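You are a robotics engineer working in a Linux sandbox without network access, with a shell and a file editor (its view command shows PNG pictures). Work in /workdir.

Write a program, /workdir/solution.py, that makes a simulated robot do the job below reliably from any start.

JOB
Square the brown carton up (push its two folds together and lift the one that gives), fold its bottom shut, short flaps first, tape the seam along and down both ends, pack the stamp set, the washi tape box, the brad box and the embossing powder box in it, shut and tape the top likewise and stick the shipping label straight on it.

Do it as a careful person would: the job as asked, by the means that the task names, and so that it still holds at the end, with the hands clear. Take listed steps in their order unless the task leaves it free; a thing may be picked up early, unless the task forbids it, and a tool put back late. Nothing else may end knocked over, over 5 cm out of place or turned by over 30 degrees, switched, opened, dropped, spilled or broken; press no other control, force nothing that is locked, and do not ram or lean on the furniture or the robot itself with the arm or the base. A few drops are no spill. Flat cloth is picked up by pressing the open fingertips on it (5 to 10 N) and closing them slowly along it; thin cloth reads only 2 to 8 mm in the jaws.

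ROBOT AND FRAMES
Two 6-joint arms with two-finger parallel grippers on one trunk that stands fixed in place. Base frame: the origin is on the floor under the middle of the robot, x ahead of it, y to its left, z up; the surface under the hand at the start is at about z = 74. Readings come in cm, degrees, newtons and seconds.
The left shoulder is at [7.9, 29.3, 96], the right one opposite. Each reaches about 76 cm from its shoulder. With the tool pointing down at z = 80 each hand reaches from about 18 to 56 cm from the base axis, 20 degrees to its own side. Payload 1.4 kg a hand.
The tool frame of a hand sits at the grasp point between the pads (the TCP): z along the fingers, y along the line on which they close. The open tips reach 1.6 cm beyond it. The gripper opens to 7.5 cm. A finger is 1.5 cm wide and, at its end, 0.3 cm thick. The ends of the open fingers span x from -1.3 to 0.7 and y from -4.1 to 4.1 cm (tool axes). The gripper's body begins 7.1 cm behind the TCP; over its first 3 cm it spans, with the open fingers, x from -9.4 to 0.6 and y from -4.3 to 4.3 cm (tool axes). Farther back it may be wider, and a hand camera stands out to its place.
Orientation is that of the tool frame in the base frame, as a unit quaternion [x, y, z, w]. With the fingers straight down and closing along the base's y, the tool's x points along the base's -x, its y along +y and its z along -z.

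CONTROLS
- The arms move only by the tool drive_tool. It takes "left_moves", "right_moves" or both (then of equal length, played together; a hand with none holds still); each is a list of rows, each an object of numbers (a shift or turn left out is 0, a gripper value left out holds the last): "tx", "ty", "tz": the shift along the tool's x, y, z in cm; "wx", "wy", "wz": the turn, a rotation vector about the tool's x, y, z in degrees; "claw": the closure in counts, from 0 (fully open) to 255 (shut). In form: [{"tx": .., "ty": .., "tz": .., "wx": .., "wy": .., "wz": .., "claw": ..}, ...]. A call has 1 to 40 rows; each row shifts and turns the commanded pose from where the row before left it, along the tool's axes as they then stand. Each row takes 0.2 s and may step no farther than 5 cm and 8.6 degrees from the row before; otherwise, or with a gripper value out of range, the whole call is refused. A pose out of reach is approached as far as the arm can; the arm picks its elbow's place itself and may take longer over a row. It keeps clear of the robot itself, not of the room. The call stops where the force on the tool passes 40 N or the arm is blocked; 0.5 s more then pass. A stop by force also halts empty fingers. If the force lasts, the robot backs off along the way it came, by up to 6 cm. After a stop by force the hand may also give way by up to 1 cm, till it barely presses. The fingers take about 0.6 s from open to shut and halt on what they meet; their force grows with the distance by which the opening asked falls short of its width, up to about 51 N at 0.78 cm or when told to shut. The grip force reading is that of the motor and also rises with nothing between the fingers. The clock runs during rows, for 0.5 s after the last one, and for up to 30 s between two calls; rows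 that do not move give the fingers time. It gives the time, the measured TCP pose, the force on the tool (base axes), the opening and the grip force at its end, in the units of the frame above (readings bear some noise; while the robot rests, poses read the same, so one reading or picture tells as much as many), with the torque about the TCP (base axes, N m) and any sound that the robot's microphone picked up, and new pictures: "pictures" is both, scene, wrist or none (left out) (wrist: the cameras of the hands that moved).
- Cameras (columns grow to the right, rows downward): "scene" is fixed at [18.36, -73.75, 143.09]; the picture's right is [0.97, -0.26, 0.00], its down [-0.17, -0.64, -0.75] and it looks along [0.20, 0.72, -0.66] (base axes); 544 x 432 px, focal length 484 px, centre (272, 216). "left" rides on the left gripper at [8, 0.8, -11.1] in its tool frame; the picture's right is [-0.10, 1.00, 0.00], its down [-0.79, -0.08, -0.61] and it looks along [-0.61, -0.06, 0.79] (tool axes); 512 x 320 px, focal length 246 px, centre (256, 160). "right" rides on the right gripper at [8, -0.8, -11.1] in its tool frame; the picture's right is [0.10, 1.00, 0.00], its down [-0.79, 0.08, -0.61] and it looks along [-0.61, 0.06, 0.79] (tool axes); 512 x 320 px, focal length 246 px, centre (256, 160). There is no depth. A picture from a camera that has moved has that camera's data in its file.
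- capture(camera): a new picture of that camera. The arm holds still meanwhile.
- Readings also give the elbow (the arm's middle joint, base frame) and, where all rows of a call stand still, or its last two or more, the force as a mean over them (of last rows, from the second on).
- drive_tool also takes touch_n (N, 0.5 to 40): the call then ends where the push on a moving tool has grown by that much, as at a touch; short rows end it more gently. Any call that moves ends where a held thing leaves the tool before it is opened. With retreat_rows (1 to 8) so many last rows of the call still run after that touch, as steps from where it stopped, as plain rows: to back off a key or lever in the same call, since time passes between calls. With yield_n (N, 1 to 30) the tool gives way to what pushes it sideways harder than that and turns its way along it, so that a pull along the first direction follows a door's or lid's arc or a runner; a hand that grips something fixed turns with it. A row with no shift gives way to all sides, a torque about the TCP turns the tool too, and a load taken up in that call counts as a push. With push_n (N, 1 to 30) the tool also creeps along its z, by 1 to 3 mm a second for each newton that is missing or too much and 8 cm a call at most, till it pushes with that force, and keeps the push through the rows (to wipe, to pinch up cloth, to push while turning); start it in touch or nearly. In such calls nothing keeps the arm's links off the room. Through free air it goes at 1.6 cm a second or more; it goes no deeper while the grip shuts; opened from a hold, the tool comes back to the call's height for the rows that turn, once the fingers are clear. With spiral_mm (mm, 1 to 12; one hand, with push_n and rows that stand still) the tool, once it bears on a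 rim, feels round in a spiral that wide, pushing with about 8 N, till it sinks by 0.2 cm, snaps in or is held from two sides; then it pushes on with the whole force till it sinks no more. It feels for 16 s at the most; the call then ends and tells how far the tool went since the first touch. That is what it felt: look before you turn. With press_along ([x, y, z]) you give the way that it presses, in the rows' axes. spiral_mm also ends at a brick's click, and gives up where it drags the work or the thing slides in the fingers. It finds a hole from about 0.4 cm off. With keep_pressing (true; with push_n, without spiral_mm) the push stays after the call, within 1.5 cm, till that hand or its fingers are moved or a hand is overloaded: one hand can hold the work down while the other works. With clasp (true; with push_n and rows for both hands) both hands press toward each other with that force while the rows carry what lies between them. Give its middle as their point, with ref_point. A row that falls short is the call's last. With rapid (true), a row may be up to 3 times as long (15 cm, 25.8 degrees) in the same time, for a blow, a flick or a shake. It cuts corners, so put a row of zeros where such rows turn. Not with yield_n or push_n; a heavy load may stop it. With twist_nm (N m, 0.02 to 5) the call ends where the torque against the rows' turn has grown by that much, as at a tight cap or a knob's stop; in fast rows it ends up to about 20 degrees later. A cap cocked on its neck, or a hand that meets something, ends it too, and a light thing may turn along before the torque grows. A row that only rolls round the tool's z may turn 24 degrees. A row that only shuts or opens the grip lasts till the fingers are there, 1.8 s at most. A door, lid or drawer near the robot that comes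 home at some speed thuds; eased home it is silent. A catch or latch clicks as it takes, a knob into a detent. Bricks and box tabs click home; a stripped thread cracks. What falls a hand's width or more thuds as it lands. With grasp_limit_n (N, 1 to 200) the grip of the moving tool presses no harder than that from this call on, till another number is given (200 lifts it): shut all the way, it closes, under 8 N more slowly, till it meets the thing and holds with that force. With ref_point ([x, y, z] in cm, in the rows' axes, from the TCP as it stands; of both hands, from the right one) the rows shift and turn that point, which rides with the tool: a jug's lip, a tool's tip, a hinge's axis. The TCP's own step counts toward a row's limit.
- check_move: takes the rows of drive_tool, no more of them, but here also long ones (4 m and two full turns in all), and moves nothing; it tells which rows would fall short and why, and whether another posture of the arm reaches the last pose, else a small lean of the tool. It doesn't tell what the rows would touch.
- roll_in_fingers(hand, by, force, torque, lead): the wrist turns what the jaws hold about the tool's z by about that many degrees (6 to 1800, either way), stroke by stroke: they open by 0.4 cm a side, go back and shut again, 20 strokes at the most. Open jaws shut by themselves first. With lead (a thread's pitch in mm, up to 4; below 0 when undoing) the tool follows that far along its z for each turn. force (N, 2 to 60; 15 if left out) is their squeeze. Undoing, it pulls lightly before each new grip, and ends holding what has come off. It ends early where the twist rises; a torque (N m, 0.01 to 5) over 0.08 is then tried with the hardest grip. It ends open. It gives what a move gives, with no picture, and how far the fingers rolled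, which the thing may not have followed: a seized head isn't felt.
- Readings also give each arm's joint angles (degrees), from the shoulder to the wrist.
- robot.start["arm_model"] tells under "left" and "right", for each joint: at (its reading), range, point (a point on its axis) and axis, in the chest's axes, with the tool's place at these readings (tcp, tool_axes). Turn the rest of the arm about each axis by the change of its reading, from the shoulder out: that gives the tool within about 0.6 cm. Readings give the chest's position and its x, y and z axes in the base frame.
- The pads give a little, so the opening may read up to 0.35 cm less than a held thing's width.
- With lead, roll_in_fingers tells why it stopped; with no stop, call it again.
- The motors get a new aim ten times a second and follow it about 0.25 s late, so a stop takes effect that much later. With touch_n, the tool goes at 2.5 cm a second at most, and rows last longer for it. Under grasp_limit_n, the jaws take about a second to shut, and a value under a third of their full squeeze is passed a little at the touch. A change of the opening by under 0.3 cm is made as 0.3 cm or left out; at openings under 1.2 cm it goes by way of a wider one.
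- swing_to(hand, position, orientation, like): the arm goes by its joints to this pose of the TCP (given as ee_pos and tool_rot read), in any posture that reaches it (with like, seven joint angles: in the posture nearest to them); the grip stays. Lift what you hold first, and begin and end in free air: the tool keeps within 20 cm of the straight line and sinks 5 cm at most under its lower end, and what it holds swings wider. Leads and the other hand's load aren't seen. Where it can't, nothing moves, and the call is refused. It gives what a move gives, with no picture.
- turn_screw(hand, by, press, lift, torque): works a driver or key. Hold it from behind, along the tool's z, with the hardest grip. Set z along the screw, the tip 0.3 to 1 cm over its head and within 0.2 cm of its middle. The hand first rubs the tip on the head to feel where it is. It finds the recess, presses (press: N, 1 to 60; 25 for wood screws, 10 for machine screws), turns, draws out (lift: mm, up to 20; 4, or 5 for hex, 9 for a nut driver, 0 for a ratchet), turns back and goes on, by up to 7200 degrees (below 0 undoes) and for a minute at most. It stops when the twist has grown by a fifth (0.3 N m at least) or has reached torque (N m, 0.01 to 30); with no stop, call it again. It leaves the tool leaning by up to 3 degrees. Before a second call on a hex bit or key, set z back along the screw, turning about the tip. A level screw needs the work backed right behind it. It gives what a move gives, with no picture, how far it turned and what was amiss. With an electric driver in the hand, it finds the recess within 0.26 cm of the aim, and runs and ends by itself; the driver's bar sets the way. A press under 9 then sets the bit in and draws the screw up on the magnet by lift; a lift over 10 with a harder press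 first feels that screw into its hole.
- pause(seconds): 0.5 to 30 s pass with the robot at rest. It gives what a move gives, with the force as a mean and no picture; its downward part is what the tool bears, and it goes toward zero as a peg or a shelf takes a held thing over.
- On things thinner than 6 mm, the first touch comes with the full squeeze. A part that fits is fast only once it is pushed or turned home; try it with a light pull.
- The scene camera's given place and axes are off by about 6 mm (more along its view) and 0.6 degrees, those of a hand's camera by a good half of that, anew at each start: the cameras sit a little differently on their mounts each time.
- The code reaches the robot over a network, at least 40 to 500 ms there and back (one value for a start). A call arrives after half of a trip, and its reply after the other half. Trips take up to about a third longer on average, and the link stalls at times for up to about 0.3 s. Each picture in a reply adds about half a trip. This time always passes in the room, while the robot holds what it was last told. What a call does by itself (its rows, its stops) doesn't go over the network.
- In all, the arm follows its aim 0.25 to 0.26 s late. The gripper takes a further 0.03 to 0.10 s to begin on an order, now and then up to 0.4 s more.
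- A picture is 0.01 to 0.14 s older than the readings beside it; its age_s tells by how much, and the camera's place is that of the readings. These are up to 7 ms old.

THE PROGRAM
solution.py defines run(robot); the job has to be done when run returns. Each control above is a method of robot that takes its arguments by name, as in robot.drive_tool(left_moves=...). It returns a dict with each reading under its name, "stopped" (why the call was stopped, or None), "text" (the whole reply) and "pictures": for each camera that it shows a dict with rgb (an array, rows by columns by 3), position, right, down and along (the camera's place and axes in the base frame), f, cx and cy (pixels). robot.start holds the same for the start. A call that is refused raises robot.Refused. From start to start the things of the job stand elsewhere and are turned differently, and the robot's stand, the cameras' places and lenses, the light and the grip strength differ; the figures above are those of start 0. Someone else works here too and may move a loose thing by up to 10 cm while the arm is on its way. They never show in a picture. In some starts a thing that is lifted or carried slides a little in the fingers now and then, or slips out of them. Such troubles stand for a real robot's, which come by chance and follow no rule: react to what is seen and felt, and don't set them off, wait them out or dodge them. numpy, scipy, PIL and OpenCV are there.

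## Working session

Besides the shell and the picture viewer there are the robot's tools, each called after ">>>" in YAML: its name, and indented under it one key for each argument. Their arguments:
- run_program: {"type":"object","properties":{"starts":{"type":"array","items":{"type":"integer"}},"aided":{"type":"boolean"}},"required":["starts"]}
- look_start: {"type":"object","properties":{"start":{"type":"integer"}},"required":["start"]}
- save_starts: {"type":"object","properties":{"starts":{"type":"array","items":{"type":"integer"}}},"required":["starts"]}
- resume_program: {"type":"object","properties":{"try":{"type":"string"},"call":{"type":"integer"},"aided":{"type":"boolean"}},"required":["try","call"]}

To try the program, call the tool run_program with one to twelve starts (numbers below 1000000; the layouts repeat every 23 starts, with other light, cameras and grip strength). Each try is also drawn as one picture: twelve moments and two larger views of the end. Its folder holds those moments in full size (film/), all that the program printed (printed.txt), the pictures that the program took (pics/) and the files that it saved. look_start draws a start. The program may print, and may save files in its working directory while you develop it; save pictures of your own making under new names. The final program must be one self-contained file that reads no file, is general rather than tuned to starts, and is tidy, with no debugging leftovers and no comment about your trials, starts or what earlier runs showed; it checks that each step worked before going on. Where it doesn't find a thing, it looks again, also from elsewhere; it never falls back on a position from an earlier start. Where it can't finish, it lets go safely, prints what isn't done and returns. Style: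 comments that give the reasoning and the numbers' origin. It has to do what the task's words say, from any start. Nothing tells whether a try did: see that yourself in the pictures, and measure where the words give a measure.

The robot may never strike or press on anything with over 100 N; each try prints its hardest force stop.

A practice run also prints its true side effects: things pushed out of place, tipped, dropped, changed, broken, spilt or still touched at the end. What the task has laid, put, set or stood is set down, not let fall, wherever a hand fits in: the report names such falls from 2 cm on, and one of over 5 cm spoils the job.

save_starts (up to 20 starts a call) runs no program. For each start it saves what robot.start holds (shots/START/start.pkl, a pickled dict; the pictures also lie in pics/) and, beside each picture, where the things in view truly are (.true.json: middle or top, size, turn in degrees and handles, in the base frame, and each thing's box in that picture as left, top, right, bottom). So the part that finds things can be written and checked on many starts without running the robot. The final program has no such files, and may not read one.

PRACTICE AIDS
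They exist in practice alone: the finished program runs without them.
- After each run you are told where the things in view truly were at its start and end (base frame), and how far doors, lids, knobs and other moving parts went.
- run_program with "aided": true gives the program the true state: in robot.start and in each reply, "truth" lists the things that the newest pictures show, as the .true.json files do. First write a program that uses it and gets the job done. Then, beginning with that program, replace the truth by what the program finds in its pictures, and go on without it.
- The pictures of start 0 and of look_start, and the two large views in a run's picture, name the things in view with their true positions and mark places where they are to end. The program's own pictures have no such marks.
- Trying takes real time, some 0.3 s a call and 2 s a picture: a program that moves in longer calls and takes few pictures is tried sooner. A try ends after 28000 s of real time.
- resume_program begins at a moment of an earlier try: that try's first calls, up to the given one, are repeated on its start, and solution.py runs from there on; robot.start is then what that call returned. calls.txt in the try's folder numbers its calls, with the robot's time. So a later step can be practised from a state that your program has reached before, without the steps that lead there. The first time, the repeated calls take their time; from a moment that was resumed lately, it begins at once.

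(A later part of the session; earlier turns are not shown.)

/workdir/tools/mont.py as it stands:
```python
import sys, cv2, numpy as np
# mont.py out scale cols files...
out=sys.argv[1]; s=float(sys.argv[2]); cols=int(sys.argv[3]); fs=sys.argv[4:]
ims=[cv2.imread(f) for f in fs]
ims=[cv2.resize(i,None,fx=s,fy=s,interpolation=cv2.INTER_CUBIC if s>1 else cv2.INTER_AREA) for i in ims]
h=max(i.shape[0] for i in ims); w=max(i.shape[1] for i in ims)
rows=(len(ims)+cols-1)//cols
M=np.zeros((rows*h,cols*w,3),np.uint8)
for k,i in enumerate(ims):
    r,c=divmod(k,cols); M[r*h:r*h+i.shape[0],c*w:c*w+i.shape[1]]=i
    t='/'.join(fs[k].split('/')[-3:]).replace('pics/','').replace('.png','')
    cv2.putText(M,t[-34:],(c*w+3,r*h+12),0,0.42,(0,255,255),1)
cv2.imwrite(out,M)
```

View /workdir/runs/003_start2/pics/000_scene.png

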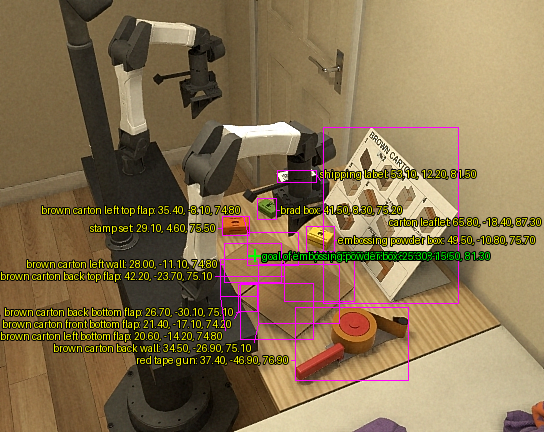

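```bash
cd /workdir; python3 -c "
import json,pickle
for s in (2,5):
    T={}
    for c in ('scene','left','right'):
        for t in json.load(open(f'shots/{s}/pics/000_{c}.true.json'))['things']:
            T[t['name']]=t
    for n,t in T.items(): 
        if 'carton' in n or 'gun' in n: print({k:v for k,v in t.items() if k!='box'})
    print()
for s in range(23):
    d=pickle.load(open(f'shots/{s}/start.pkl','rb'))
    p=d['pictures']['scene']
    print(s,p['position'],p['f'],d['left_ee_pos'],d['right_ee_pos'],d['chest position'], d['pictures']['left']['f'],d['pictures']['left']['rgb'].shape, p['rgb'].shape)
"
```

```text
{'name': 'brown carton inside', 'top': [25.3, -15.5, 81.3], 'size': [18.8, 12.8], 'yaw': -68.0}
{'name': 'brown carton back wall', 'centre': [34.5, -26.9, 75.1], 'moves': 'turns', 'axis': [-0.92, -0.38, 0.0], 'pivot': [38.3, -36.1, 74.9], 'now': 178.0, 'shut_open': [90.0, 0.0]}
{'name': 'brown carton back top flap', 'centre': [42.2, -23.7, 75.1], 'handles': [[44.7, -22.6, 75.1]], 'moves': 'turns', 'axis': [-0.38, 0.92, 0.0], 'pivot': [38.9, -25.0, 75.1], 'now': 0.0, 'shut_open': [90.0, 0.0]}
{'name': 'brown carton back bottom flap', 'centre': [26.7, -30.1, 75.1], 'handles': [[25.4, -34.1, 75.1]], 'moves': 'turns', 'axis': [0.38, -0.92, 0.0], 'pivot': [30.0, -28.7, 75.1], 'now': 0.0, 'shut_open': [90.0, 0.0]}
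{'name': 'brown carton left wall', 'centre': [28.0, -11.1, 74.8], 'moves': 'turns', 'axis': [-0.92, -0.38, 0.0], 'pivot': [30.7, -17.6, 74.9], 'now': 2.0, 'shut_open': [90.0, 0.0]}
{'name': 'brown carton front top flap', 'centre': [36.9, -10.7, 74.2], 'handles': [[39.4, -9.7, 74.2]], 'moves': 'turns', 'axis': [0.38, -0.92, 0.0], 'pivot': [33.6, -12.1, 74.2], 'now': 0.0, 'shut_open': [90.0, 0.0]}
{'name': 'brown carton left top flap', 'centre': [35.4, -8.1, 74.8], 'handles': [[37.9, -7.1, 74.8]], 'moves': 'turns', 'axis': [-0.38, 0.92, -0.03], 'pivot': [32.1, -9.5, 74.8], 'now': 0.0, 'shut_open': [90.0, 0.0]}
{'name': 'brown carton front bottom flap', 'centre': [21.4, -17.1, 74.2], 'handles': [[17.6, -15.2, 74.2]], 'moves': 'turns', 'axis': [-0.38, 0.92, 0.0], 'pivot': [24.7, -15.8, 74.2], 'now': 0.0, 'shut_open': [90.0, 0.0]}
{'name': 'brown carton left bottom flap', 'centre': [20.6, -14.2, 74.8], 'handles': [[18.9, -17.3, 74.9]], 'moves': 'turns', 'axis': [0.38, -0.92, 0.03], 'pivot': [23.9, -12.8, 74.8], 'now': 0.0, 'shut_open': [90.0, 0.0]}
{'name': 'red tape gun', 'centre': [37.4, -46.9, 76.9], 'size': [30.7, 12.5, 5.8], 'yaw': 10.0, 'tilt': 0, 'foot_top_z': [74.0, 79.8], 'handles': [[28.5, -50.2, 76.9]]}
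{'name': 'carton leaflet', 'centre': [65.8, -18.4, 87.3], 'size': [42.0, 19.3, 26.5], 'yaw': -91.0, 'tilt': 0, 'foot_top_z': [74.0, 100.5]}

{'name': 'brown carton', 'centre': [42.5, -20.8, 74.2], 'size': [20.0, 9.6, 0.4], 'yaw': -90.0, 'tilt': 0, 'foot_top_z': [74.0, 74.3]}
{'name': 'brown carton inside', 'top': [38.3, -20.8, 81.3], 'size': [18.8, 12.8], 'yaw': -90.0}
{'name': 'brown carton back bottom flap', 'centre': [34.1, -34.7, 75.1], 'handles': [[31.4, -38.0, 75.1]], 'moves': 'turns', 'axis': [0.0, -1.0, 0.0], 'pivot': [37.7, -34.7, 75.1], 'now': 0.0, 'shut_open': [90.0, 0.0]}
{'name': 'brown carton back wall', 'centre': [42.5, -34.7, 75.1], 'moves': 'turns', 'axis': [-1.0, 0.0, 0.0], 'pivot': [42.5, -44.7, 74.9], 'now': 178.0, 'shut_open': [90.0, 0.0]}
{'name': 'brown carton front bottom flap', 'centre': [34.1, -20.8, 74.2], 'handles': [[31.4, -17.5, 74.2]], 'moves': 'turns', 'axis': [0.0, 1.0, 0.0], 'pivot': [37.7, -20.8, 74.2], 'now': 0.0, 'shut_open': [90.0, 0.0]}
{'name': 'brown carton left bottom flap', 'centre': [34.5, -17.7, 74.8], 'handles': [[31.8, -20.0, 74.9]], 'moves': 'turns', 'axis': [0.0, -1.0, 0.03], 'pivot': [38.1, -17.7, 74.8], 'now': 0.0, 'shut_open': [90.0, 0.0]}
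{'name': 'brown carton left wall', 'centre': [42.5, -17.7, 74.8], 'moves': 'turns', 'axis': [-1.0, 0.0, 0.0], 'pivot': [42.5, -24.7, 74.9], 'now': 2.0, 'shut_open': [90.0, 0.0]}
{'name': 'brown carton back top flap', 'centre': [50.9, -34.7, 75.1], 'handles': [[53.6, -34.7, 75.1]], 'moves': 'turns', 'axis': [0.0, 1.0, 0.0], 'pivot': [47.3, -34.7, 75.1], 'now': 0.0, 'shut_open': [90.0, 0.0]}
{'name': 'brown carton front top flap', 'centre': [50.9, -20.8, 74.2], 'handles': [[53.6, -20.8, 74.2]], 'moves': 'turns', 'axis': [0.0, -1.0, 0.0], 'pivot': [47.3, -20.8, 74.2], 'now': 0.0, 'shut_open': [90.0, 0.0]}
{'name': 'brown carton left top flap', 'centre': [50.5, -17.7, 74.8], 'handles': [[53.2, -17.7, 74.8]], 'moves': 'turns', 'axis': [0.0, 1.0, -0.03], 'pivot': [46.9, -17.7, 74.8], 'now': 0.0, 'shut_open': [90.0, 0.0]}
{'name': 'red tape gun', 'centre': [47.4, -56.9, 76.9], 'size': [30.7, 12.5, 5.8], 'yaw': 10.0, 'tilt': 0, 'foot_top_z': [74.0, 79.8], 'handles': [[38.5, -60.2, 76.9]]}

0 [ 18.36 -73.75 143.09] 484.3 [35.01, 18.52, 95.66] [30.38, -13.72, 95.55] [0.02, -0.02, 96.0] 246.0 (320, 512, 3) (432, 544, 3)
1 [ 12.2  -79.53 146.37] 499.9 [32.49, 8.17, 95.57] [32.45, -22.33, 95.54] [-0.0, -0.0, 95.99] 246.0 (320, 512, 3) (432, 544, 3)
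2 [ -15.64 -122.11  191.85] 593.5 [28.55, 42.73, 95.3] [33.09, -21.09, 95.53] [0.01, -0.01, 95.98] 246.0 (320, 512, 3) (432, 544, 3)
3 [ 11.16 -13.35 171.28] 466.4 [31.17, 12.48, 99.17] [35.46, -17.42, 95.51] [-0.02, -0.01, 95.99] 246.0 (320, 512, 3) (432, 544, 3)
4 [ 27.32  50.9  167.24] 593.5 [28.43, 43.3, 95.39] [28.69, -17.07, 100.68] [-0.0, 0.0, 95.99] 246.0 (320, 512, 3) (432, 544, 3)
5 [ 14.78  52.28 165.77] 424.5 [29.59, 40.56, 95.3] [35.18, -29.01, 95.53] [0.02, 0.01, 95.99] 246.0 (320, 512, 3) (432, 544, 3)
6 [ 24.75 -72.37 134.42] 525.4 [34.59, 19.31, 95.53] [26.79, -6.93, 100.12] [-0.0, -0.0, 96.02] 246.0 (320, 512, 3) (432, 544, 3)
7 [ 12.92 -64.88 155.85] 500.3 [28.83, 42.14, 95.31] [28.49, -17.55, 99.52] [0.01, 0.02, 96.0] 246.0 (320, 512, 3) (432, 544, 3)
8 [ 22.89 -74.73 150.28] 520.4 [32.45, 8.52, 95.65] [33.19, -21.76, 95.52] [-0.0, 0.0, 95.99] 246.0 (320, 512, 3) (432, 544, 3)
9 [ 20.64 -80.55 139.11] 484.9 [28.16, 43.24, 95.3] [29.4, -15.6, 102.65] [0.0, 0.0, 96.0] 246.0 (320, 512, 3) (432, 544, 3)
10 [ 18.1  -68.08 138.91] 563.1 [34.48, 19.35, 95.55] [32.01, -9.68, 95.55] [0.0, 0.01, 96.0] 246.0 (320, 512, 3) (432, 544, 3)
11 [  3.72  45.32 165.15] 425.5 [29.04, 41.6, 95.44] [32.16, -22.83, 95.54] [-0.01, -0.02, 95.99] 246.0 (320, 512, 3) (432, 544, 3)
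12 [   0.88 -103.55  158.44] 593.5 [28.8, 42.28, 95.33] [29.06, -16.33, 100.76] [-0.01, 0.01, 96.0] 246.0 (320, 512, 3) (432, 544, 3)
13 [  6.46 -90.62 168.36] 593.5 [30.66, 13.28, 100.53] [25.28, -9.68, 102.16] [0.0, 0.01, 95.99] 246.0 (320, 512, 3) (432, 544, 3)
14 [  8.71  52.02 163.31] 438.7 [29.47, 40.87, 95.49] [33.21, -27.48, 97.98] [0.01, -0.0, 95.99] 246.0 (320, 512, 3) (432, 544, 3)
15 [ 28.62  63.27 152.23] 552.2 [28.05, 18.31, 101.35] [31.91, -10.44, 95.57] [-0.02, 0.01, 95.99] 246.0 (320, 512, 3) (432, 544, 3)
16 [  13.56 -100.53  168.89] 593.5 [27.73, 44.14, 97.93] [29.56, -15.52, 99.85] [-0.0, 0.01, 96.01] 246.0 (320, 512, 3) (432, 544, 3)
17 [ -16.1  -159.34  220.12] 593.5 [26.76, 45.44, 99.73] [35.73, -16.71, 95.55] [0.02, -0.01, 95.99] 246.0 (320, 512, 3) (432, 544, 3)
18 [  5.    44.13 165.85] 430.6 [29.78, 40.19, 95.39] [30.12, -25.69, 98.52] [0.02, 0.0, 96.0] 246.0 (320, 512, 3) (432, 544, 3)
19 [ 18.12 -79.44 139.67] 525.2 [25.75, 9.01, 100.67] [32.34, -22.58, 95.55] [-0.01, 0.0, 96.02] 246.0 (320, 512, 3) (432, 544, 3)
20 [ 29.18 -71.33 141.86] 504.2 [34.28, 20.13, 95.59] [26.41, -7.41, 98.93] [0.01, 0.01, 96.01] 246.0 (320, 512, 3) (432, 544, 3)
21 [ 32.65 -73.57 141.45] 495.6 [35.19, 17.68, 95.51] [30.64, -12.98, 95.54] [0.01, -0.0, 95.98] 246.0 (320, 512, 3) (432, 544, 3)
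22 [ 28.23 -70.71 138.74] 473.2 [31.23, 53.83, 95.64] [30.56, -13.38, 95.57] [-0.0, 0.0, 96.01] 246.0 (320, 512, 3) (432, 544, 3)
```

```bash
cd /workdir
python3 - <<'E'
import pickle, numpy as np
from scipy.spatial.transform import Rotation as Ro
np.set_printoptions(precision=3,suppress=True)
for s in (0,2,7):
  d=pickle.load(open(f'shots/{s}/start.pkl','rb'))
  for side in ('left','right'):
    m=d['arm_model'][side]
    idx=[0,1,3,4,5,6]
    P=np.array(m['point'])[idx]; A=np.array(m['axis'])[idx]; at=np.array(m['at'])[idx]
    tcp=np.array(m['tcp']); Rt=np.array(m['tool_axes']).T
    # bring to reference config
    ref=np.array([0,0,90,90,90,0.])
    for i in range(6):
        R=Ro.from_rotvec(np.radians(ref[i]-at[i])*A[i]/np.linalg.norm(A[i])).as_matrix()
        for j in range(i+1,6):
            P[j]=P[i]+R@(P[j]-P[i]); A[j]=R@A[j]
        tcp=P[i]+R@(tcp-P[i]); Rt=R@Rt
    print(s,side); print(np.hstack([P,A])); print(tcp); print(Rt)
E
```

```text
0 left
[[ 6.    30.    -4.09   0.     0.    -1.   ]
 [ 8.002 30.     0.     0.     1.     0.   ]
 [ 7.997 30.001 26.404  0.     1.     0.   ]
 [32.498 29.992 32.395  0.     1.     0.   ]
 [36.454 29.995 25.002  1.    -0.     0.   ]
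 [32.5   29.996 21.465  0.     0.     1.   ]]
[28.099 30.     8.372]
[[-1.  0. -0.]
 [ 0.  1. -0.]
 [-0. -0. -1.]]
0 right
[[  6.    -30.     -4.09    0.      0.      1.   ]
 [  7.997 -29.997  -0.     -0.      1.      0.   ]
 [  8.003 -30.     26.404  -0.      1.     -0.   ]
 [ 32.499 -30.     32.401  -0.      1.     -0.   ]
 [ 36.449 -29.997  24.997  -1.     -0.     -0.   ]
 [ 32.502 -29.996  21.471   0.     -0.     -1.   ]]
[ 28.101 -29.996   8.371]
[[-1. -0.  0.]
 [-0.  1. -0.]
 [-0. -0. -1.]]
2 left
[[ 6.    30.    -4.09   0.     0.    -1.   ]
 [ 8.004 29.997  0.     0.     1.     0.   ]
 [ 8.    29.999 26.404  0.     1.     0.   ]
 [32.5   29.997 32.405  0.     1.     0.   ]
 [36.446 29.998 25.005  1.    -0.     0.   ]
 [32.503 30.    21.475 -0.    -0.     1.   ]]
[28.102 29.996  8.367]
[[-1.  0.  0.]
 [ 0.  1.  0.]
 [-0.  0. -1.]]
2 right
[[  6.    -30.     -4.09    0.      0.      1.   ]
 [  8.004 -29.997   0.     -0.      1.      0.   ]
 [  7.995 -29.996  26.401  -0.      1.      0.   ]
 [ 32.5   -29.998  32.402  -0.      1.      0.   ]
 [ 36.452 -30.003  24.999  -1.     -0.     -0.   ]
 [ 32.5   -29.998  21.472   0.      0.     -1.   ]]
[ 28.097 -29.998   8.372]
[[-1. -0.  0.]
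 [-0.  1.  0.]
 [-0.  0. -1.]]
7 left
[[ 6.    30.    -4.09   0.     0.    -1.   ]
 [ 7.997 29.999 -0.     0.     1.     0.   ]
 [ 8.003 29.998 26.404  0.     1.    -0.   ]
 [32.503 29.997 32.401  0.     1.    -0.   ]
 [36.452 30.002 25.     1.    -0.     0.   ]
 [32.505 29.997 21.471 -0.     0.     1.   ]]
[28.098 30.     8.368]
[[-1.  0.  0.]
 [ 0.  1. -0.]
 [ 0. -0. -1.]]
7 right
[[  6.    -30.     -4.09    0.      0.      1.   ]
 [  8.004 -29.994  -0.      0.      1.      0.   ]
 [  7.992 -29.999  26.403   0.      1.     -0.   ]
 [ 32.497 -30.002  32.4     0.      1.     -0.   ]
 [ 36.447 -30.004  25.005  -1.      0.      0.   ]
 [ 32.499 -30.008  21.469   0.      0.     -1.   ]]
[ 28.097 -30.005   8.37 ]
[[-1.  0.  0.]
 [ 0.  1.  0.]
 [-0.  0. -1.]]
```

```bash
cd /workdir; mkdir -p src exp; cat > src/kin.py <<'E'
import math
import numpy as np
import cv2
from scipy.spatial.transform import Rotation as Ro
from scipy.optimize import least_squares

X, Y, Z = np.eye(3)
SIDES = ("left", "right")


def V(*a):
    return np.array(a, float)


def unit(v):
    v = np.asarray(v, float)
    return v / np.linalg.norm(v)


def rot(axis, deg):
    return Ro.from_rotvec(np.radians(deg) * unit(axis)).as_matrix()


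def rotvec(R):
    return np.degrees(Ro.from_matrix(R).as_rotvec())


def from_rotvec(v):
    return Ro.from_rotvec(np.radians(v)).as_matrix()


def frame(z, x=None, y=None):
    """Tool axes with the fingers along z and x (or y) as near as can be to the given one."""
    z = unit(z)
    if x is None:
        x = np.cross(y, z)
    x = unit(x - np.dot(x, z) * z)
    return np.column_stack([x, np.cross(z, x), z])


def _Ry(a):
    c, s = math.cos(a), math.sin(a)
    return np.array([[c, 0, s], [0, 1, 0], [-s, 0, c]])


def _Rx(a):
    c, s = math.cos(a), math.sin(a)
    return np.array([[1, 0, 0], [0, c, -s], [0, s, c]])


def _Rz(a):
    c, s = math.cos(a), math.sin(a)
    return np.array([[c, -s, 0], [s, c, 0], [0, 0, 1]])


DOWN = np.diag([-1.0, 1.0, -1.0])
Q_LO = V(-148, -88, 2, -88, 2, -118)
Q_HI = V(173, 118, 175, 88, 178, 118)
UPPER, FORE, FORE_UP, WRIST, HAND, TIP_OFF = 26.4, 24.5, 6.0, 7.4, 16.63, 4.4


def chain(side, q):
    """Points and axes of the six joints and the tool pose."""
    s = 1.0 if side == "left" else -1.0
    a = np.radians(q)
    o = V(6, 30 * s, 96)
    R1 = _Rz(-s * a[0])
    p2 = o + R1 @ V(2, 0, 0)
    R2 = R1 @ _Ry(a[1])
    p3 = p2 + R2 @ V(0, 0, UPPER)
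    R3 = R2 @ _Ry(a[2] - math.pi / 2)
    p4 = p3 + R3 @ V(FORE, 0, FORE_UP)
    R4 = R3 @ _Ry(a[3] - math.pi / 2)
    p5 = p4 + R4 @ V(0, 0, -WRIST)
    R5 = R4 @ _Rx(s * (a[4] - math.pi / 2))
    R6 = R5 @ _Rz(s * a[5])
    p = p5 + R6 @ V(-TIP_OFF, 0, -HAND)
    pts = np.array([o, p2, p3, p4, p5, p5])
    axes = np.array([-s * Z, R1[:, 1], R1[:, 1], R1[:, 1], s * R4[:, 0], s * R5[:, 2]])
    return pts, axes, p, R6 @ DOWN


def fk(side, q):
    return chain(side, q)[2:]


def ik(side, p, R):
    """Joint angles (elbow up) and the margin to the nearest limit in degrees; below 0: out of reach."""
    s = 1.0 if side == "left" else -1.0
    w = p - HAND * R[:, 2] - TIP_OFF * R[:, 0] - V(6, 30 * s, 96)
    yaw = math.atan2(w[1], w[0])
    M = _Rz(-yaw) @ R @ DOWN
    phi = math.asin(max(-1.0, min(1.0, -M[1, 2])))
    th = math.atan2(M[0, 2], M[2, 2])
    roll = math.atan2(M[1, 0], M[1, 1])
    r = math.hypot(w[0], w[1]) - 2 + WRIST * math.sin(th)
    h = w[2] + WRIST * math.cos(th)
    fore = math.hypot(FORE, FORE_UP)
    d = math.hypot(r, h)
    c = (d * d - UPPER ** 2 - fore ** 2) / (2 * UPPER * fore)
    bend = math.acos(max(-1.0, min(1.0, c)))
    q2 = math.atan2(r, h) - math.atan2(fore * math.sin(bend), UPPER + fore * math.cos(bend))
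    q3 = bend + math.atan2(FORE_UP, FORE)
    q4 = (th - q2 - q3 + 2 * math.pi) % (2 * math.pi) - math.pi
    q4 = (th + math.pi - q2 - q3 + math.pi) % (2 * math.pi) - math.pi
    q = np.degrees([-s * yaw, q2, q3, q4, s * phi + math.pi / 2, s * roll])
    margin = min((q - Q_LO).min(), (Q_HI - q).min(), 8.0 * (UPPER + fore - 0.3 - d))
    return q, margin
E
python3 - <<'E'
import pickle,sys
sys.path.insert(0,'src')
from kin import *
np.set_printoptions(precision=2,suppress=True)
for s in (0,2,7):
  d=pickle.load(open(f'shots/{s}/start.pkl','rb'))
  for side in SIDES:
    q=np.array(d[side+'_joint angles'])[[0,1,3,4,5,6]]
    p,R=fk(side,q); print(p,d[side+'_ee_pos'],rotvec(R@Ro.from_quat(d[side+'_tool_rot']).as_matrix().T), ik(side,p,R),q)
rng=np.random.default_rng(0)
for i in range(5):
  for side in SIDES:
    q=rng.uniform([-60,0,30,-80,20,-100],[60,70,130,80,160,100]); print(np.abs(ik(side,*fk(side,q))[0]-q).max())
E
cat > src/arm0.py <<'E'

class Bot:
    def __init__(self, robot):
        self.r = robot
        self.last = robot.start
        self.cmd = {s: self.pose(s) for s in SIDES}
        self.pics = dict(robot.start.get("pictures", {}))

    def pose(self, s):
        return V(*self.last[s + "_ee_pos"]), Ro.from_quat(self.last[s + "_tool_rot"]).as_matrix()

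    def q(self, s):
        return np.array(self.last[s + "_joint angles"])[[0, 1, 3, 4, 5, 6]]

    def rows(self, s, path):
        p, R = self.cmd[s]
        out = []
        for p1, R1 in path:
            t = R.T @ (p1 - p); w = rotvec(R.T @ R1)
            out.append(dict(zip(("tx", "ty", "tz", "wx", "wy", "wz"), map(float, [*t, *w]))))
            p, R = p1, R1
        return out

    def line(self, s, p1, R1, n):
        p, R = self.cmd[s]
        w = rotvec(R.T @ R1)
        return [(p + (p1 - p) * k / n, R @ from_rotvec(w * k / n)) for k in range(1, n + 1)]

    def go(self, step=3.0, turn=7.0, claw=None, **kw):
        goals = {s: kw.pop(s) for s in SIDES if s in kw}
        n = 1
        for s, (p1, R1) in goals.items():
            p, R = self.cmd[s]
            n = max(n, math.ceil(np.linalg.norm(p1 - p) / step), math.ceil(np.linalg.norm(rotvec(R.T @ R1)) / turn))
        moves = {s: self.rows(s, self.line(s, *g, n)) for s, g in goals.items()}
        if claw is not None:
            for s in moves: moves[s][0]["claw"] = claw
        for k in range(0, n, 40):
            self.last = self.r.drive_tool(**{s + "_moves": m[k:k + 40] for s, m in moves.items()}, **kw)
            if self.last["stopped"]:
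                print("STOP", self.last["stopped"]); break
        for s in goals:
            self.cmd[s] = goals[s] if not self.last["stopped"] else self.pose(s)
            p, R = self.pose(s)
            print(s[0], 't', self.last['time_s'], 'cmd', np.round(goals[s][0], 2), 'err', np.round(p - goals[s][0], 2), np.round(rotvec(R @ goals[s][1].T), 1), 'F', self.last[s + "_contact_force"], 'w', self.last[s + '_grip_width'], 'q', np.round(self.q(s)))
        return self.last

    def snap(self, cam):
        r = self.r.capture(camera=cam)
        return r
E
cat > exp/e1.py <<'E'

def run(robot):
    import os, time
    print(os.getcwd(), os.listdir('.'), [a for a in dir(robot) if not a.startswith('_')])
    b = Bot(robot)
    for i in range(3):
        t=time.time()
        r = robot.drive_tool(right_moves=[{"tx":0}]*2); print(r['time_s'], r['right_ee_pos'], time.time()-t)
    print(r['text']); print(list(r.keys()))
    b.go(left=(V(28,40,98),DOWN))
    # leaflet
    R = rot(Y,-20)@DOWN
    b.go(right=(V(45,-18,98),R)); r=b.snap('right'); print(r['text'], list(r.keys()))
    R = rot(Y,-35)@DOWN
    b.go(right=(V(50,-26,98),R)); b.snap('right')
    b.go(right=(V(50,-10,98),R)); b.snap('right')
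    # gun
    b.go(right=(V(38,-47,98),rot(Y,20)@DOWN)); b.snap('right')
    b.go(right=(V(36,-47,90),rot(Y,10)@DOWN)); b.snap('right')
    b.go(right=(V(42,-47,87),rot(Y,0)@DOWN)); b.snap('right')
    b.go(right=(V(28,-47,87),rot(Y,0)@DOWN)); b.snap('right')
    b.go(right=(V(42,-38,88),rot(Z,-70)@DOWN)); b.snap('right')
    b.go(right=(V(42,-52,88),rot(Z,0)@DOWN))
    b.go(right=(V(42,-56,88),rot(Z,70)@DOWN)); b.snap('right')
    b.go(right=(V(30,-50,98),rot(Z,0)@DOWN))
    b.go(left=(V(44,12,92),rot(Y,-10)@DOWN)); b.snap('left')
    b.go(left=(V(42,12,84),rot(Y,-35)@DOWN)); b.snap('left')
    b.snap('scene')
    print(robot.check_move(left_moves=[{"tz":-60}])['text'])
E
cat src/kin.py src/arm0.py exp/e1.py > solution.py
```

```text
[35.   18.47 95.61] [35.01, 18.52, 95.66] [ 0.06 -0.01  0.03] (array([19.3, 17.8, 89.3, 72.7, 90.5, 19.1]), np.float64(15.30000000000004)) [19.3 17.8 89.3 72.7 90.5 19.1]
[ 30.38 -13.72  95.54] [30.38, -13.72, 95.55] [0.01 0.08 0.  ] (array([29.3, 13. , 95.7, 71.3, 89.6, 29.3]), np.float64(16.70000000000006)) [29.3 13.  95.7 71.3 89.6 29.3]
[28.54 42.73 95.29] [28.55, 42.73, 95.3] [-0.07 -0.01  0.17] (array([-24.9,   6. , 104.5,  69.5,  90.8, -24.5]), np.float64(18.500000000000043)) [-24.9   6.  104.5  69.5  90.8 -24.5]
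[ 33.13 -21.11  95.51] [33.09, -21.09, 95.53] [-0.08  0.06 -0.12] (array([15.5, 12.7, 96.2, 71.5, 89.5, 15.5]), np.float64(16.49999999999997)) [15.5 12.7 96.2 71.5 89.5 15.5]
[28.84 42.11 95.29] [28.83, 42.14, 95.31] [-0.01  0.   -0.03] (array([-23.6,   6.2, 104.3,  69.7,  90.7, -23.4]), np.float64(18.30000000000001)) [-23.6   6.2 104.3  69.7  90.7 -23.4]
[ 28.48 -17.57  99.52] [28.49, -17.55, 99.52] [-0.    0.06  0.  ] (array([24.6,  4.8, 96.1, 78.6, 89.6, 24.6]), np.float64(9.400000000000006)) [24.6  4.8 96.1 78.6 89.6 24.6]
1.2079226507921703e-13
1.4210854715202004e-14
6.394884621840902e-14
1.3500311979441904e-13
2.842170943040401e-14
1.6342482922482304e-13
4.263256414560601e-14
1.7763568394002505e-14
2.842170943040401e-14
7.105427357601002e-14
```

>>> run_program:
  starts: [2]
  aided: true

```text
start 2: the program ran to its end; ended at 36 s after 30 calls; force stops 0; side effects: none; picture: runs/004_start2/film.png
truly, at the start (base frame, cm): stamp set middle [29.1, 4.6, 75.5], turned 161.0 degrees; brown carton inside top [25.3, -15.5, 81.3], turned -68.0 degrees; washi tape box middle [23.1, 16.6, 75.9], turned -5.0 degrees; brad box middle [41.5, 8.3, 75.2], turned -69.0 degrees; embossing powder box middle [49.5, -10.8, 75.7], turned -55.0 degrees; shipping label middle [53.1, 12.2, 81.5], turned -93.0 degrees; brown carton back wall middle [34.5, -26.9, 75.1], turned to 178.0 degrees (shut 90.0, open 0.0); brown carton back top flap middle [42.2, -23.7, 75.1], turned to 0.0 degrees (shut 90.0, open 0.0); brown carton back bottom flap middle [26.7, -30.1, 75.1], turned to 0.0 degrees (shut 90.0, open 0.0); brown carton left wall middle [28.0, -11.1, 74.8], turned to 2.0 degrees (shut 90.0, open 0.0); brown carton front top flap middle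 [36.9, -10.7, 74.2], turned to 0.0 degrees (shut 90.0, open 0.0); brown carton left top flap middle [35.4, -8.1, 74.8], turned to 0.0 degrees (shut 90.0, open 0.0); brown carton front bottom flap middle [21.4, -17.1, 74.2], turned to 0.0 degrees (shut 90.0, open 0.0); brown carton left bottom flap middle [20.6, -14.2, 74.8], turned to 0.0 degrees (shut 90.0, open 0.0); red tape gun middle [37.4, -46.9, 76.9], turned 10.0 degrees; carton leaflet middle [65.8, -18.4, 87.3], turned -91.0 degrees
truly, at the end (base frame, cm): stamp set middle [29.1, 4.6, 75.5], turned 161.0 degrees; brown carton inside top [25.3, -15.5, 81.3], turned -68.0 degrees; washi tape box middle [23.1, 16.6, 75.9], turned -5.0 degrees; brad box middle [41.5, 8.3, 75.2], turned -69.0 degrees; embossing powder box middle [49.5, -10.8, 75.7], turned -55.0 degrees; shipping label middle [53.1, 12.2, 81.5], turned -93.0 degrees; label feeder middle [55.7, 12.0, 77.7], turned -93.0 degrees; red tape gun middle [37.4, -46.9, 76.9], turned 10.0 degrees; brown carton left top flap middle [35.4, -8.1, 74.8], turned to 0.0 degrees (shut 90.0, open 0.0); brown carton back bottom flap middle [26.7, -30.1, 75.1], turned to 0.0 degrees (shut 90.0, open 0.0); brown carton back wall middle [34.5, -26.9, 75.1], turned to 178.0 degrees (shut 90.0, open 0.0); brown carton front top flap middle [36.9, -10.7, 74.2], turned to 0.0 degrees (shut 90.0, open 0.0); brown carton back top flap middle [42.2, -23.7, 75.1], turned to 0.0 degrees (shut 90.0, open 0.0); brown carton left wall middle [28.0, -11.1, 74.8], turned to 2.0 degrees (shut 90.0, open 0.0); brown carton front bottom flap middle [21.4, -17.1, 74.2], turned to 0.0 degrees (shut 90.0, open 0.0); brown carton left bottom flap middle [20.6, -14.2, 74.8], turned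 to 0.0 degrees (shut 90.0, open 0.0)
truly, parts that move: brown carton back wall turns from 90 (shut) to 0 (open) degrees: 178 at the start, 178 to 178 on the way, 178 at the end; brown carton back top flap turns from 90 (shut) to 0 (open) degrees: 0 at the start, 0 to 0 on the way, 0 at the end; brown carton back bottom flap turns from 90 (shut) to 0 (open) degrees: 0 at the start, 0 to 0 on the way, 0 at the end; brown carton left wall turns from 90 (shut) to 0 (open) degrees: 2 at the start, 2 to 2 on the way, 2 at the end; brown carton front top flap turns from 90 (shut) to 0 (open) degrees: 0 at the start, 0 to 0 on the way, 0 at the end; brown carton left top flap turns from 90 (shut) to 0 (open) degrees: 0 at the start, 0 to 0 on the way, 0 at the end; brown carton front bottom flap turns from 90 (shut) to 0 (open) degrees: 0 at the start, 0 to 0 on the way, 0 at the end; brown carton left bottom flap turns from 90 (shut) to 0 (open) degrees: 0 at the start, 0 to 0 on the way, 0 at the end
ext', 'time_s', 'left_ee_pos', 'left_tool_rot', 'left_contact_force', 'left_mean force', 'left_wrist_torque', 'left_grip_width', 'left_finger_force', 'left_joint angles', 'left_elbow', 'right_ee_pos', 'right_tool_rot', 'right_contact_force', 'right_mean force', 'right_wrist_torque', 'right_grip_width', 'right_finger_force', 'right_joint angles', 'right_elbow', "right joints allow a turn about the tool's z of", 'chest position', 'chest axes', 'truth', 'pictures']
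l t 4.3 cmd [28. 40. 98.] err [-0.16  0.26 -0.45] [ 0.   0.8 -0.1] F [-0.6, 1.4, -1.5] w 7.49 q [-21.   3. 103.  75.  90. -21.]
r t 6.0 cmd [ 45. -18.  98.] err [-0.47 -0.14  0.02] [0.4 0.5 0.2] F [-3.4, -0.6, -2.0] w 7.49 q [18. 21. 79. 61. 95. 17.]
taken ['stopped', 'text', 'taken', 'truth', 'pictures']
r t 7.8 cmd [ 50. -26.  98.] err [ 0.1   0.07 -0.38] [-0.5  0.9 -0.4] F [1.7, 0.3, 0.8] w 7.49 q [ 6. 16. 91. 39. 94.  5.]
r t 10.0 cmd [ 50. -10.  98.] err [-0.01  0.03  0.14] [ 0.4 -0.2  0.4] F [-0.6, -0.8, -0.8] w 7.49 q [ 28.  26.  75.  46. 105.  23.]
r t 13.0 cmd [ 38. -47.  98.] err [ 3.59 11.57  0.05] [ -0.2 -17.3  -0.2] F [-5.0, 1.3, -2.5] w 7.49 q [-8. 33. 62. 88. 90. -7.]
r t 14.6 cmd [ 36. -47.  90.] err [ 6.17 11.39 -0.5 ] [ -0.5 -16.3   0. ] F [0.7, -0.4, 1.0] w 7.49 q [-8. 26. 91. 57. 90. -8.]
r t 16.2 cmd [ 42. -47.  87.] err [ 6.15 11.09  1.74] [ -0.3 -16.3   0.1] F [-3.9, 0.6, -0.1] w 7.49 q [-8. 31. 86. 47. 88. -8.]
r t 18.2 cmd [ 28. -47.  87.] err [ 7.45 11.38 -2.65] [ -0.3 -16.4  -0.1] F [2.4, 0.5, -0.3] w 7.49 q [-11.   9. 127.  28.  87. -10.]
r t 21.5 cmd [ 42. -38.  88.] err [ 6.36 11.29  1.66] [  0.1 -17.5   0.3] F [0.7, -0.4, 0.4] w 7.49 q [-1. 23. 97. 42. 89. 69.]
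r t 24.7 cmd [ 42. -52.  88.] err [ 6.45 11.45  1.74] [ -0.6 -17.4  -0.2] F [-0.9, 0.7, 0.1] w 7.49 q [-14.  32.  82.  49.  86. -13.]
r t 27.6 cmd [ 42. -56.  88.] err [ 6.39 11.44  1.12] [ -0.3 -16.2  -0.4] F [4.6, -1.0, 0.3] w 7.49 q [-15.  28.  92.  45.  86. -84.]
r t 30.8 cmd [ 30. -50.  98.] err [ 4.52 11.23 -2.52] [ -0.5 -17.4   0.5] F [1.8, -0.2, 0.9] w 7.49 q [-17.  -0. 110.  53.  85. -17.]
l t 33.7 cmd [44. 12. 92.] err [-0.01  0.09  0.29] [-0.8 -0.1 -0.1] F [-4.7, 2.5, -1.4] w 7.49 q [24. 34. 72. 64. 93. 24.]
l t 35.4 cmd [42. 12. 84.] err [ 0.16  0.14 -0.39] [ 0.4  1.  -0.1] F [2.5, -1.3, 0.1] w 7.49 q [ 30.  20. 119.  11. 107.  26.]
left hand would fall short: row 1 (row 1: joint 4 at its end (1 is at the shoulder); short by 26.0 cm and 0.0 degrees; no clear posture reaches the last pose from here)
```

```bash
cd /workdir; ls runs/004_start2 runs/004_start2/pics; head -40 runs/004_start2/printed.txt | cut -c1-400; cat runs/004_start2/calls.txt | cut -c1-200 | head -20; P=runs/004_start2/pics; python3 tools/mont.py v/a.png 1.1 3 $(ls $P/*_right.png $P/*_left.png | sort | tail -11)
```

```text
runs/004_start2:
calls.txt
film
film.png
pics
printed.txt
solution.py

runs/004_start2/pics:
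000_left.json
000_left.png
000_right.json
000_right.png
000_scene.json
000_scene.png
007_right.json
007_right.png
009_right.json
009_right.png
011_right.json
011_right.png
014_right.json
014_right.png
016_right.json
016_right.png
018_right.json
018_right.png
021_right.json
021_right.png
023_right.json
023_right.png
027_right.json
027_right.png
031_left.json
031_left.png
033_left.json
033_left.png
034_scene.json
034_scene.png
/workdir/runs/004_start2 ['.link', 'solution.py', 'printed.txt', 'pics'] ['Refused', 'start']
1.0 [33.1, -21.1, 95.53] 0.2933781147003174
2.1 [33.1, -21.1, 95.53] 0.2726731300354004
3.2 [33.1, -21.1, 95.53] 0.29172754287719727
time_s: 3.2
left_ee_pos: [28.55, 42.73, 95.3]
left_tool_rot: [-0.002, 1.0, 0.007, -0.003]
left_contact_force: [0.4, 0.0, -0.1]
left_mean force: [-0.04, -0.16, 0.36]
left_wrist_torque: [-0.02, 0.01, 0.02]
left_grip_width: 7.49
left_finger_force: 0.1
left_joint angles: [-24.8, 6.0, 0.0, 104.5, 69.5, 90.8, -24.5]
left_elbow: [10.3, 32.0, 122.3]
right_ee_pos: [33.1, -21.1, 95.53]
right_tool_rot: [-0.001, 1.0, 0.004, -0.004]
right_contact_force: [0.3, -0.9, -0.4]
right_mean force: [0.28, -0.26, 0.0]
right_wrist_torque: [0.0, -0.02, 0.02]
right_grip_width: 7.49
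right_finger_force: 0.2
right_joint angles: [15.5, 12.7, 0.0, 96.2, 71.5, 89.5, 15.5]
right_elbow: [13.49, -27.89, 121.79]
right joints allow a turn about the tool's z of: [100.0, -140.0]
chest position: [0.01, -0.01, 95.98]
chest axes: [[1.0, 0.0, 0.0], [0.0, 1.0, 0.0], [0.0, 0.0, 1.0]]
['stopped', 'text', 'time_s', 'left_ee_pos', 'left_tool_rot', 'left_contact_force', 'left_mean force', 'left_wrist_torque', 'left_grip_width', 'left_finger_force', 'left_joint angles', 'left_elbow', 'right_ee_pos', 'right_tool_rot', 'right_contact_force', 'right_mean force', 'right_wrist_torque', 'right_grip_width', 'right_finger_force', 'right_joint angles', 'right_elbow', "right joints allow a t
l t 4.3 cmd [28. 40. 98.] err [-0.16  0.26 -0.45] [ 0.   0.8 -0.1] F [-0.6, 1.4, -1.5] w 7.49 q [-21.   3. 103.  75.  90. -21.]
r t 6.0 cmd [ 45. -18.  98.] err [-0.47 -0.14  0.02] [0.4 0.5 0.2] F [-3.4, -0.6, -2.0] w 7.49 q [18. 21. 79. 61. 95. 17.]
taken ['stopped', 'text', 'taken', 'truth', 'pictures']
r t 7.8 cmd [ 50. -26.  98.] err [ 0.1   0.07 -0.38] [-0.5  0.9 -0.4] F [1.7, 0.3, 0.8] w 7.49 q [ 6. 16. 91. 39. 94.  5.]
r t 10.0 cmd [ 50. -10.  98.] err [-0.01  0.03  0.14] [ 0.4 -0.2  0.4] F [-0.6, -0.8, -0.8] w 7.49 q [ 28.  26.  75.  46. 105.  23.]
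r t 13.0 cmd [ 38. -47.  98.] err [ 3.59 11.57  0.05] [ -0.2 -17.3  -0.2] F [-5.0, 1.3, -2.5] w 7.49 q [-8. 33. 62. 88. 90. -7.]
r t 14.6 cmd [ 36. -47.  90.] err [ 6.17 11.39 -0.5 ] [ -0.5 -16.3   0. ] F [0.7, -0.4, 1.0] w 7.49 q [-8. 26. 91. 57. 90. -8.]
r t 16.2 cmd [ 42. -47.  87.] err [ 6.15 11.09  1.74] [ -0.3 -16.3   0.1] F [-3.9, 0.6, -0.1] w 7.49 q [-8. 31. 86. 47. 88. -8.]
r t 18.2 cmd [ 28. -47.  87.] err [ 7.45 11.38 -2.65] [ -0.3 -16.4  -0.1] F [2.4, 0.5, -0.3] w 7.49 q [-11.   9. 127.  28.  87. -10.]
r t 21.5 cmd [ 42. -38.  88.] err [ 6.36 11.29  1.66] [  0.1 -17.5   0.3] F [0.7, -0.4, 0.4] w 7.49 q [-1. 23. 97. 42. 89. 69.]
r t 24.7 cmd [ 42. -52.  88.] err [ 6.45 11.45  1.74] [ -0.6 -17.4  -0.2] F [-0.9, 0.7, 0.1] w 7.49 q [-14.  32.  82.  49.  86. -13.]
r t 27.6 cmd [ 42. -56.  88.] err [ 6.39 11.44  1.12] [ -0.3 -16.2  -0.4] F [4.6, -1.0, 0.3] w 7.49 q [-15.  28.  92.  45.  86. -84.]
r t 30.8 cmd [ 30. -50.  98.] err [ 4.52 11.23 -2.52] [ -0.5 -17.4   0.5] F [1.8, -0.2, 0.9] w 7.49 q [-17.  -0. 110.  53.  85. -17.]
1 1.0 s drive_tool
2 2.1 s drive_tool
3 3.2 s drive_tool
4 4.3 s drive_tool
5 6.0 s drive_tool
6 6.2 s capture
7 7.8 s drive_tool
8 8.0 s capture
9 10.0 s drive_tool
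10 10.2 s capture
11 13.0 s drive_tool
12 13.2 s capture
13 14.6 s drive_tool
14 14.8 s capture
15 16.2 s drive_tool
16 16.4 s capture
17 18.2 s drive_tool
18 18.3 s capture
19 21.5 s drive_tool
20 21.7 s capture
```

View /workdir/v/a.png

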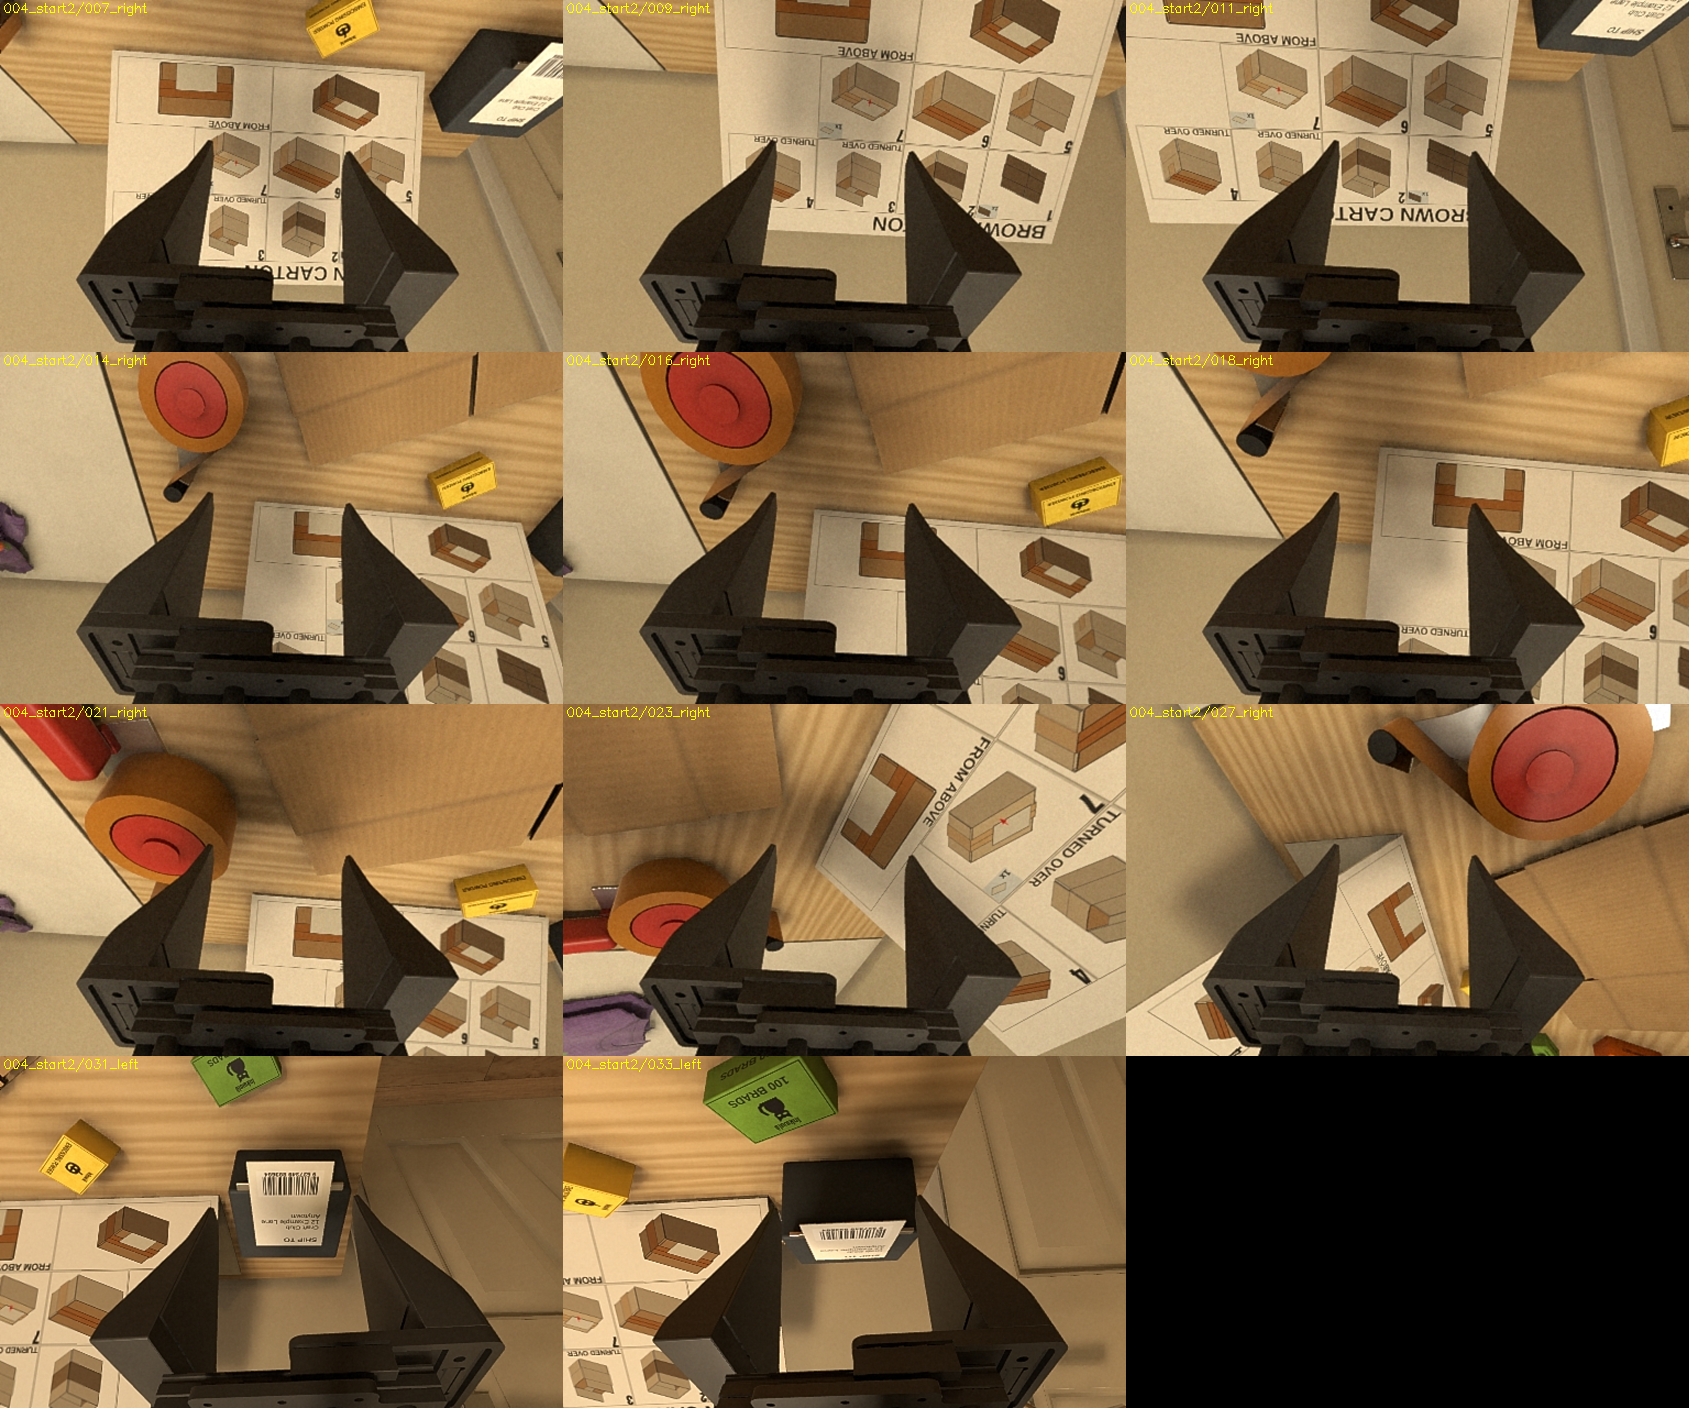

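```bash
cd /workdir; python3 - <<'E'
import cv2,numpy as np
P='runs/004_start2/pics/'
def c(f,x0,y0,x1,y1,s,r=True):
    i=cv2.imread(f)[y0:y1,x0:x1]; i=cv2.resize(i,None,fx=s,fy=s,interpolation=cv2.INTER_CUBIC)
    return cv2.rotate(i,cv2.ROTATE_180) if r else i
a=c(P+'011_right.png',0,0,380,210,3.2)
b=c(P+'018_right.png',260,80,512,200,3.2)
d=c(P+'023_right.png',230,0,512,220,2.4)
M=np.zeros((672+528,1500,3),np.uint8); M[:672,:a.shape[1]]=a; M[672:672+b.shape[0],:b.shape[1]]=b; M[672:,810:810+d.shape[1]]=d
cv2.imwrite('v/a.png',M)
a=c('shots/1/pics/000_scene.png',290,310,520,432,4,False);b=c('shots/12/pics/000_scene.png',290,310,520,432,4,False)
d=c('shots/2/pics/000_scene.png',285,290,420,390,5,False);e=c('shots/4/pics/000_scene.png',215,70,380,150,5,False)
M=np.zeros((1000,1840,3),np.uint8); M[:488,:920]=a; M[:488,920:]=b; M[500:,:675]=d; M[500:900,700:1525]=e
cv2.imwrite('v/b.png',M)
E
```

```text
(no output)
```

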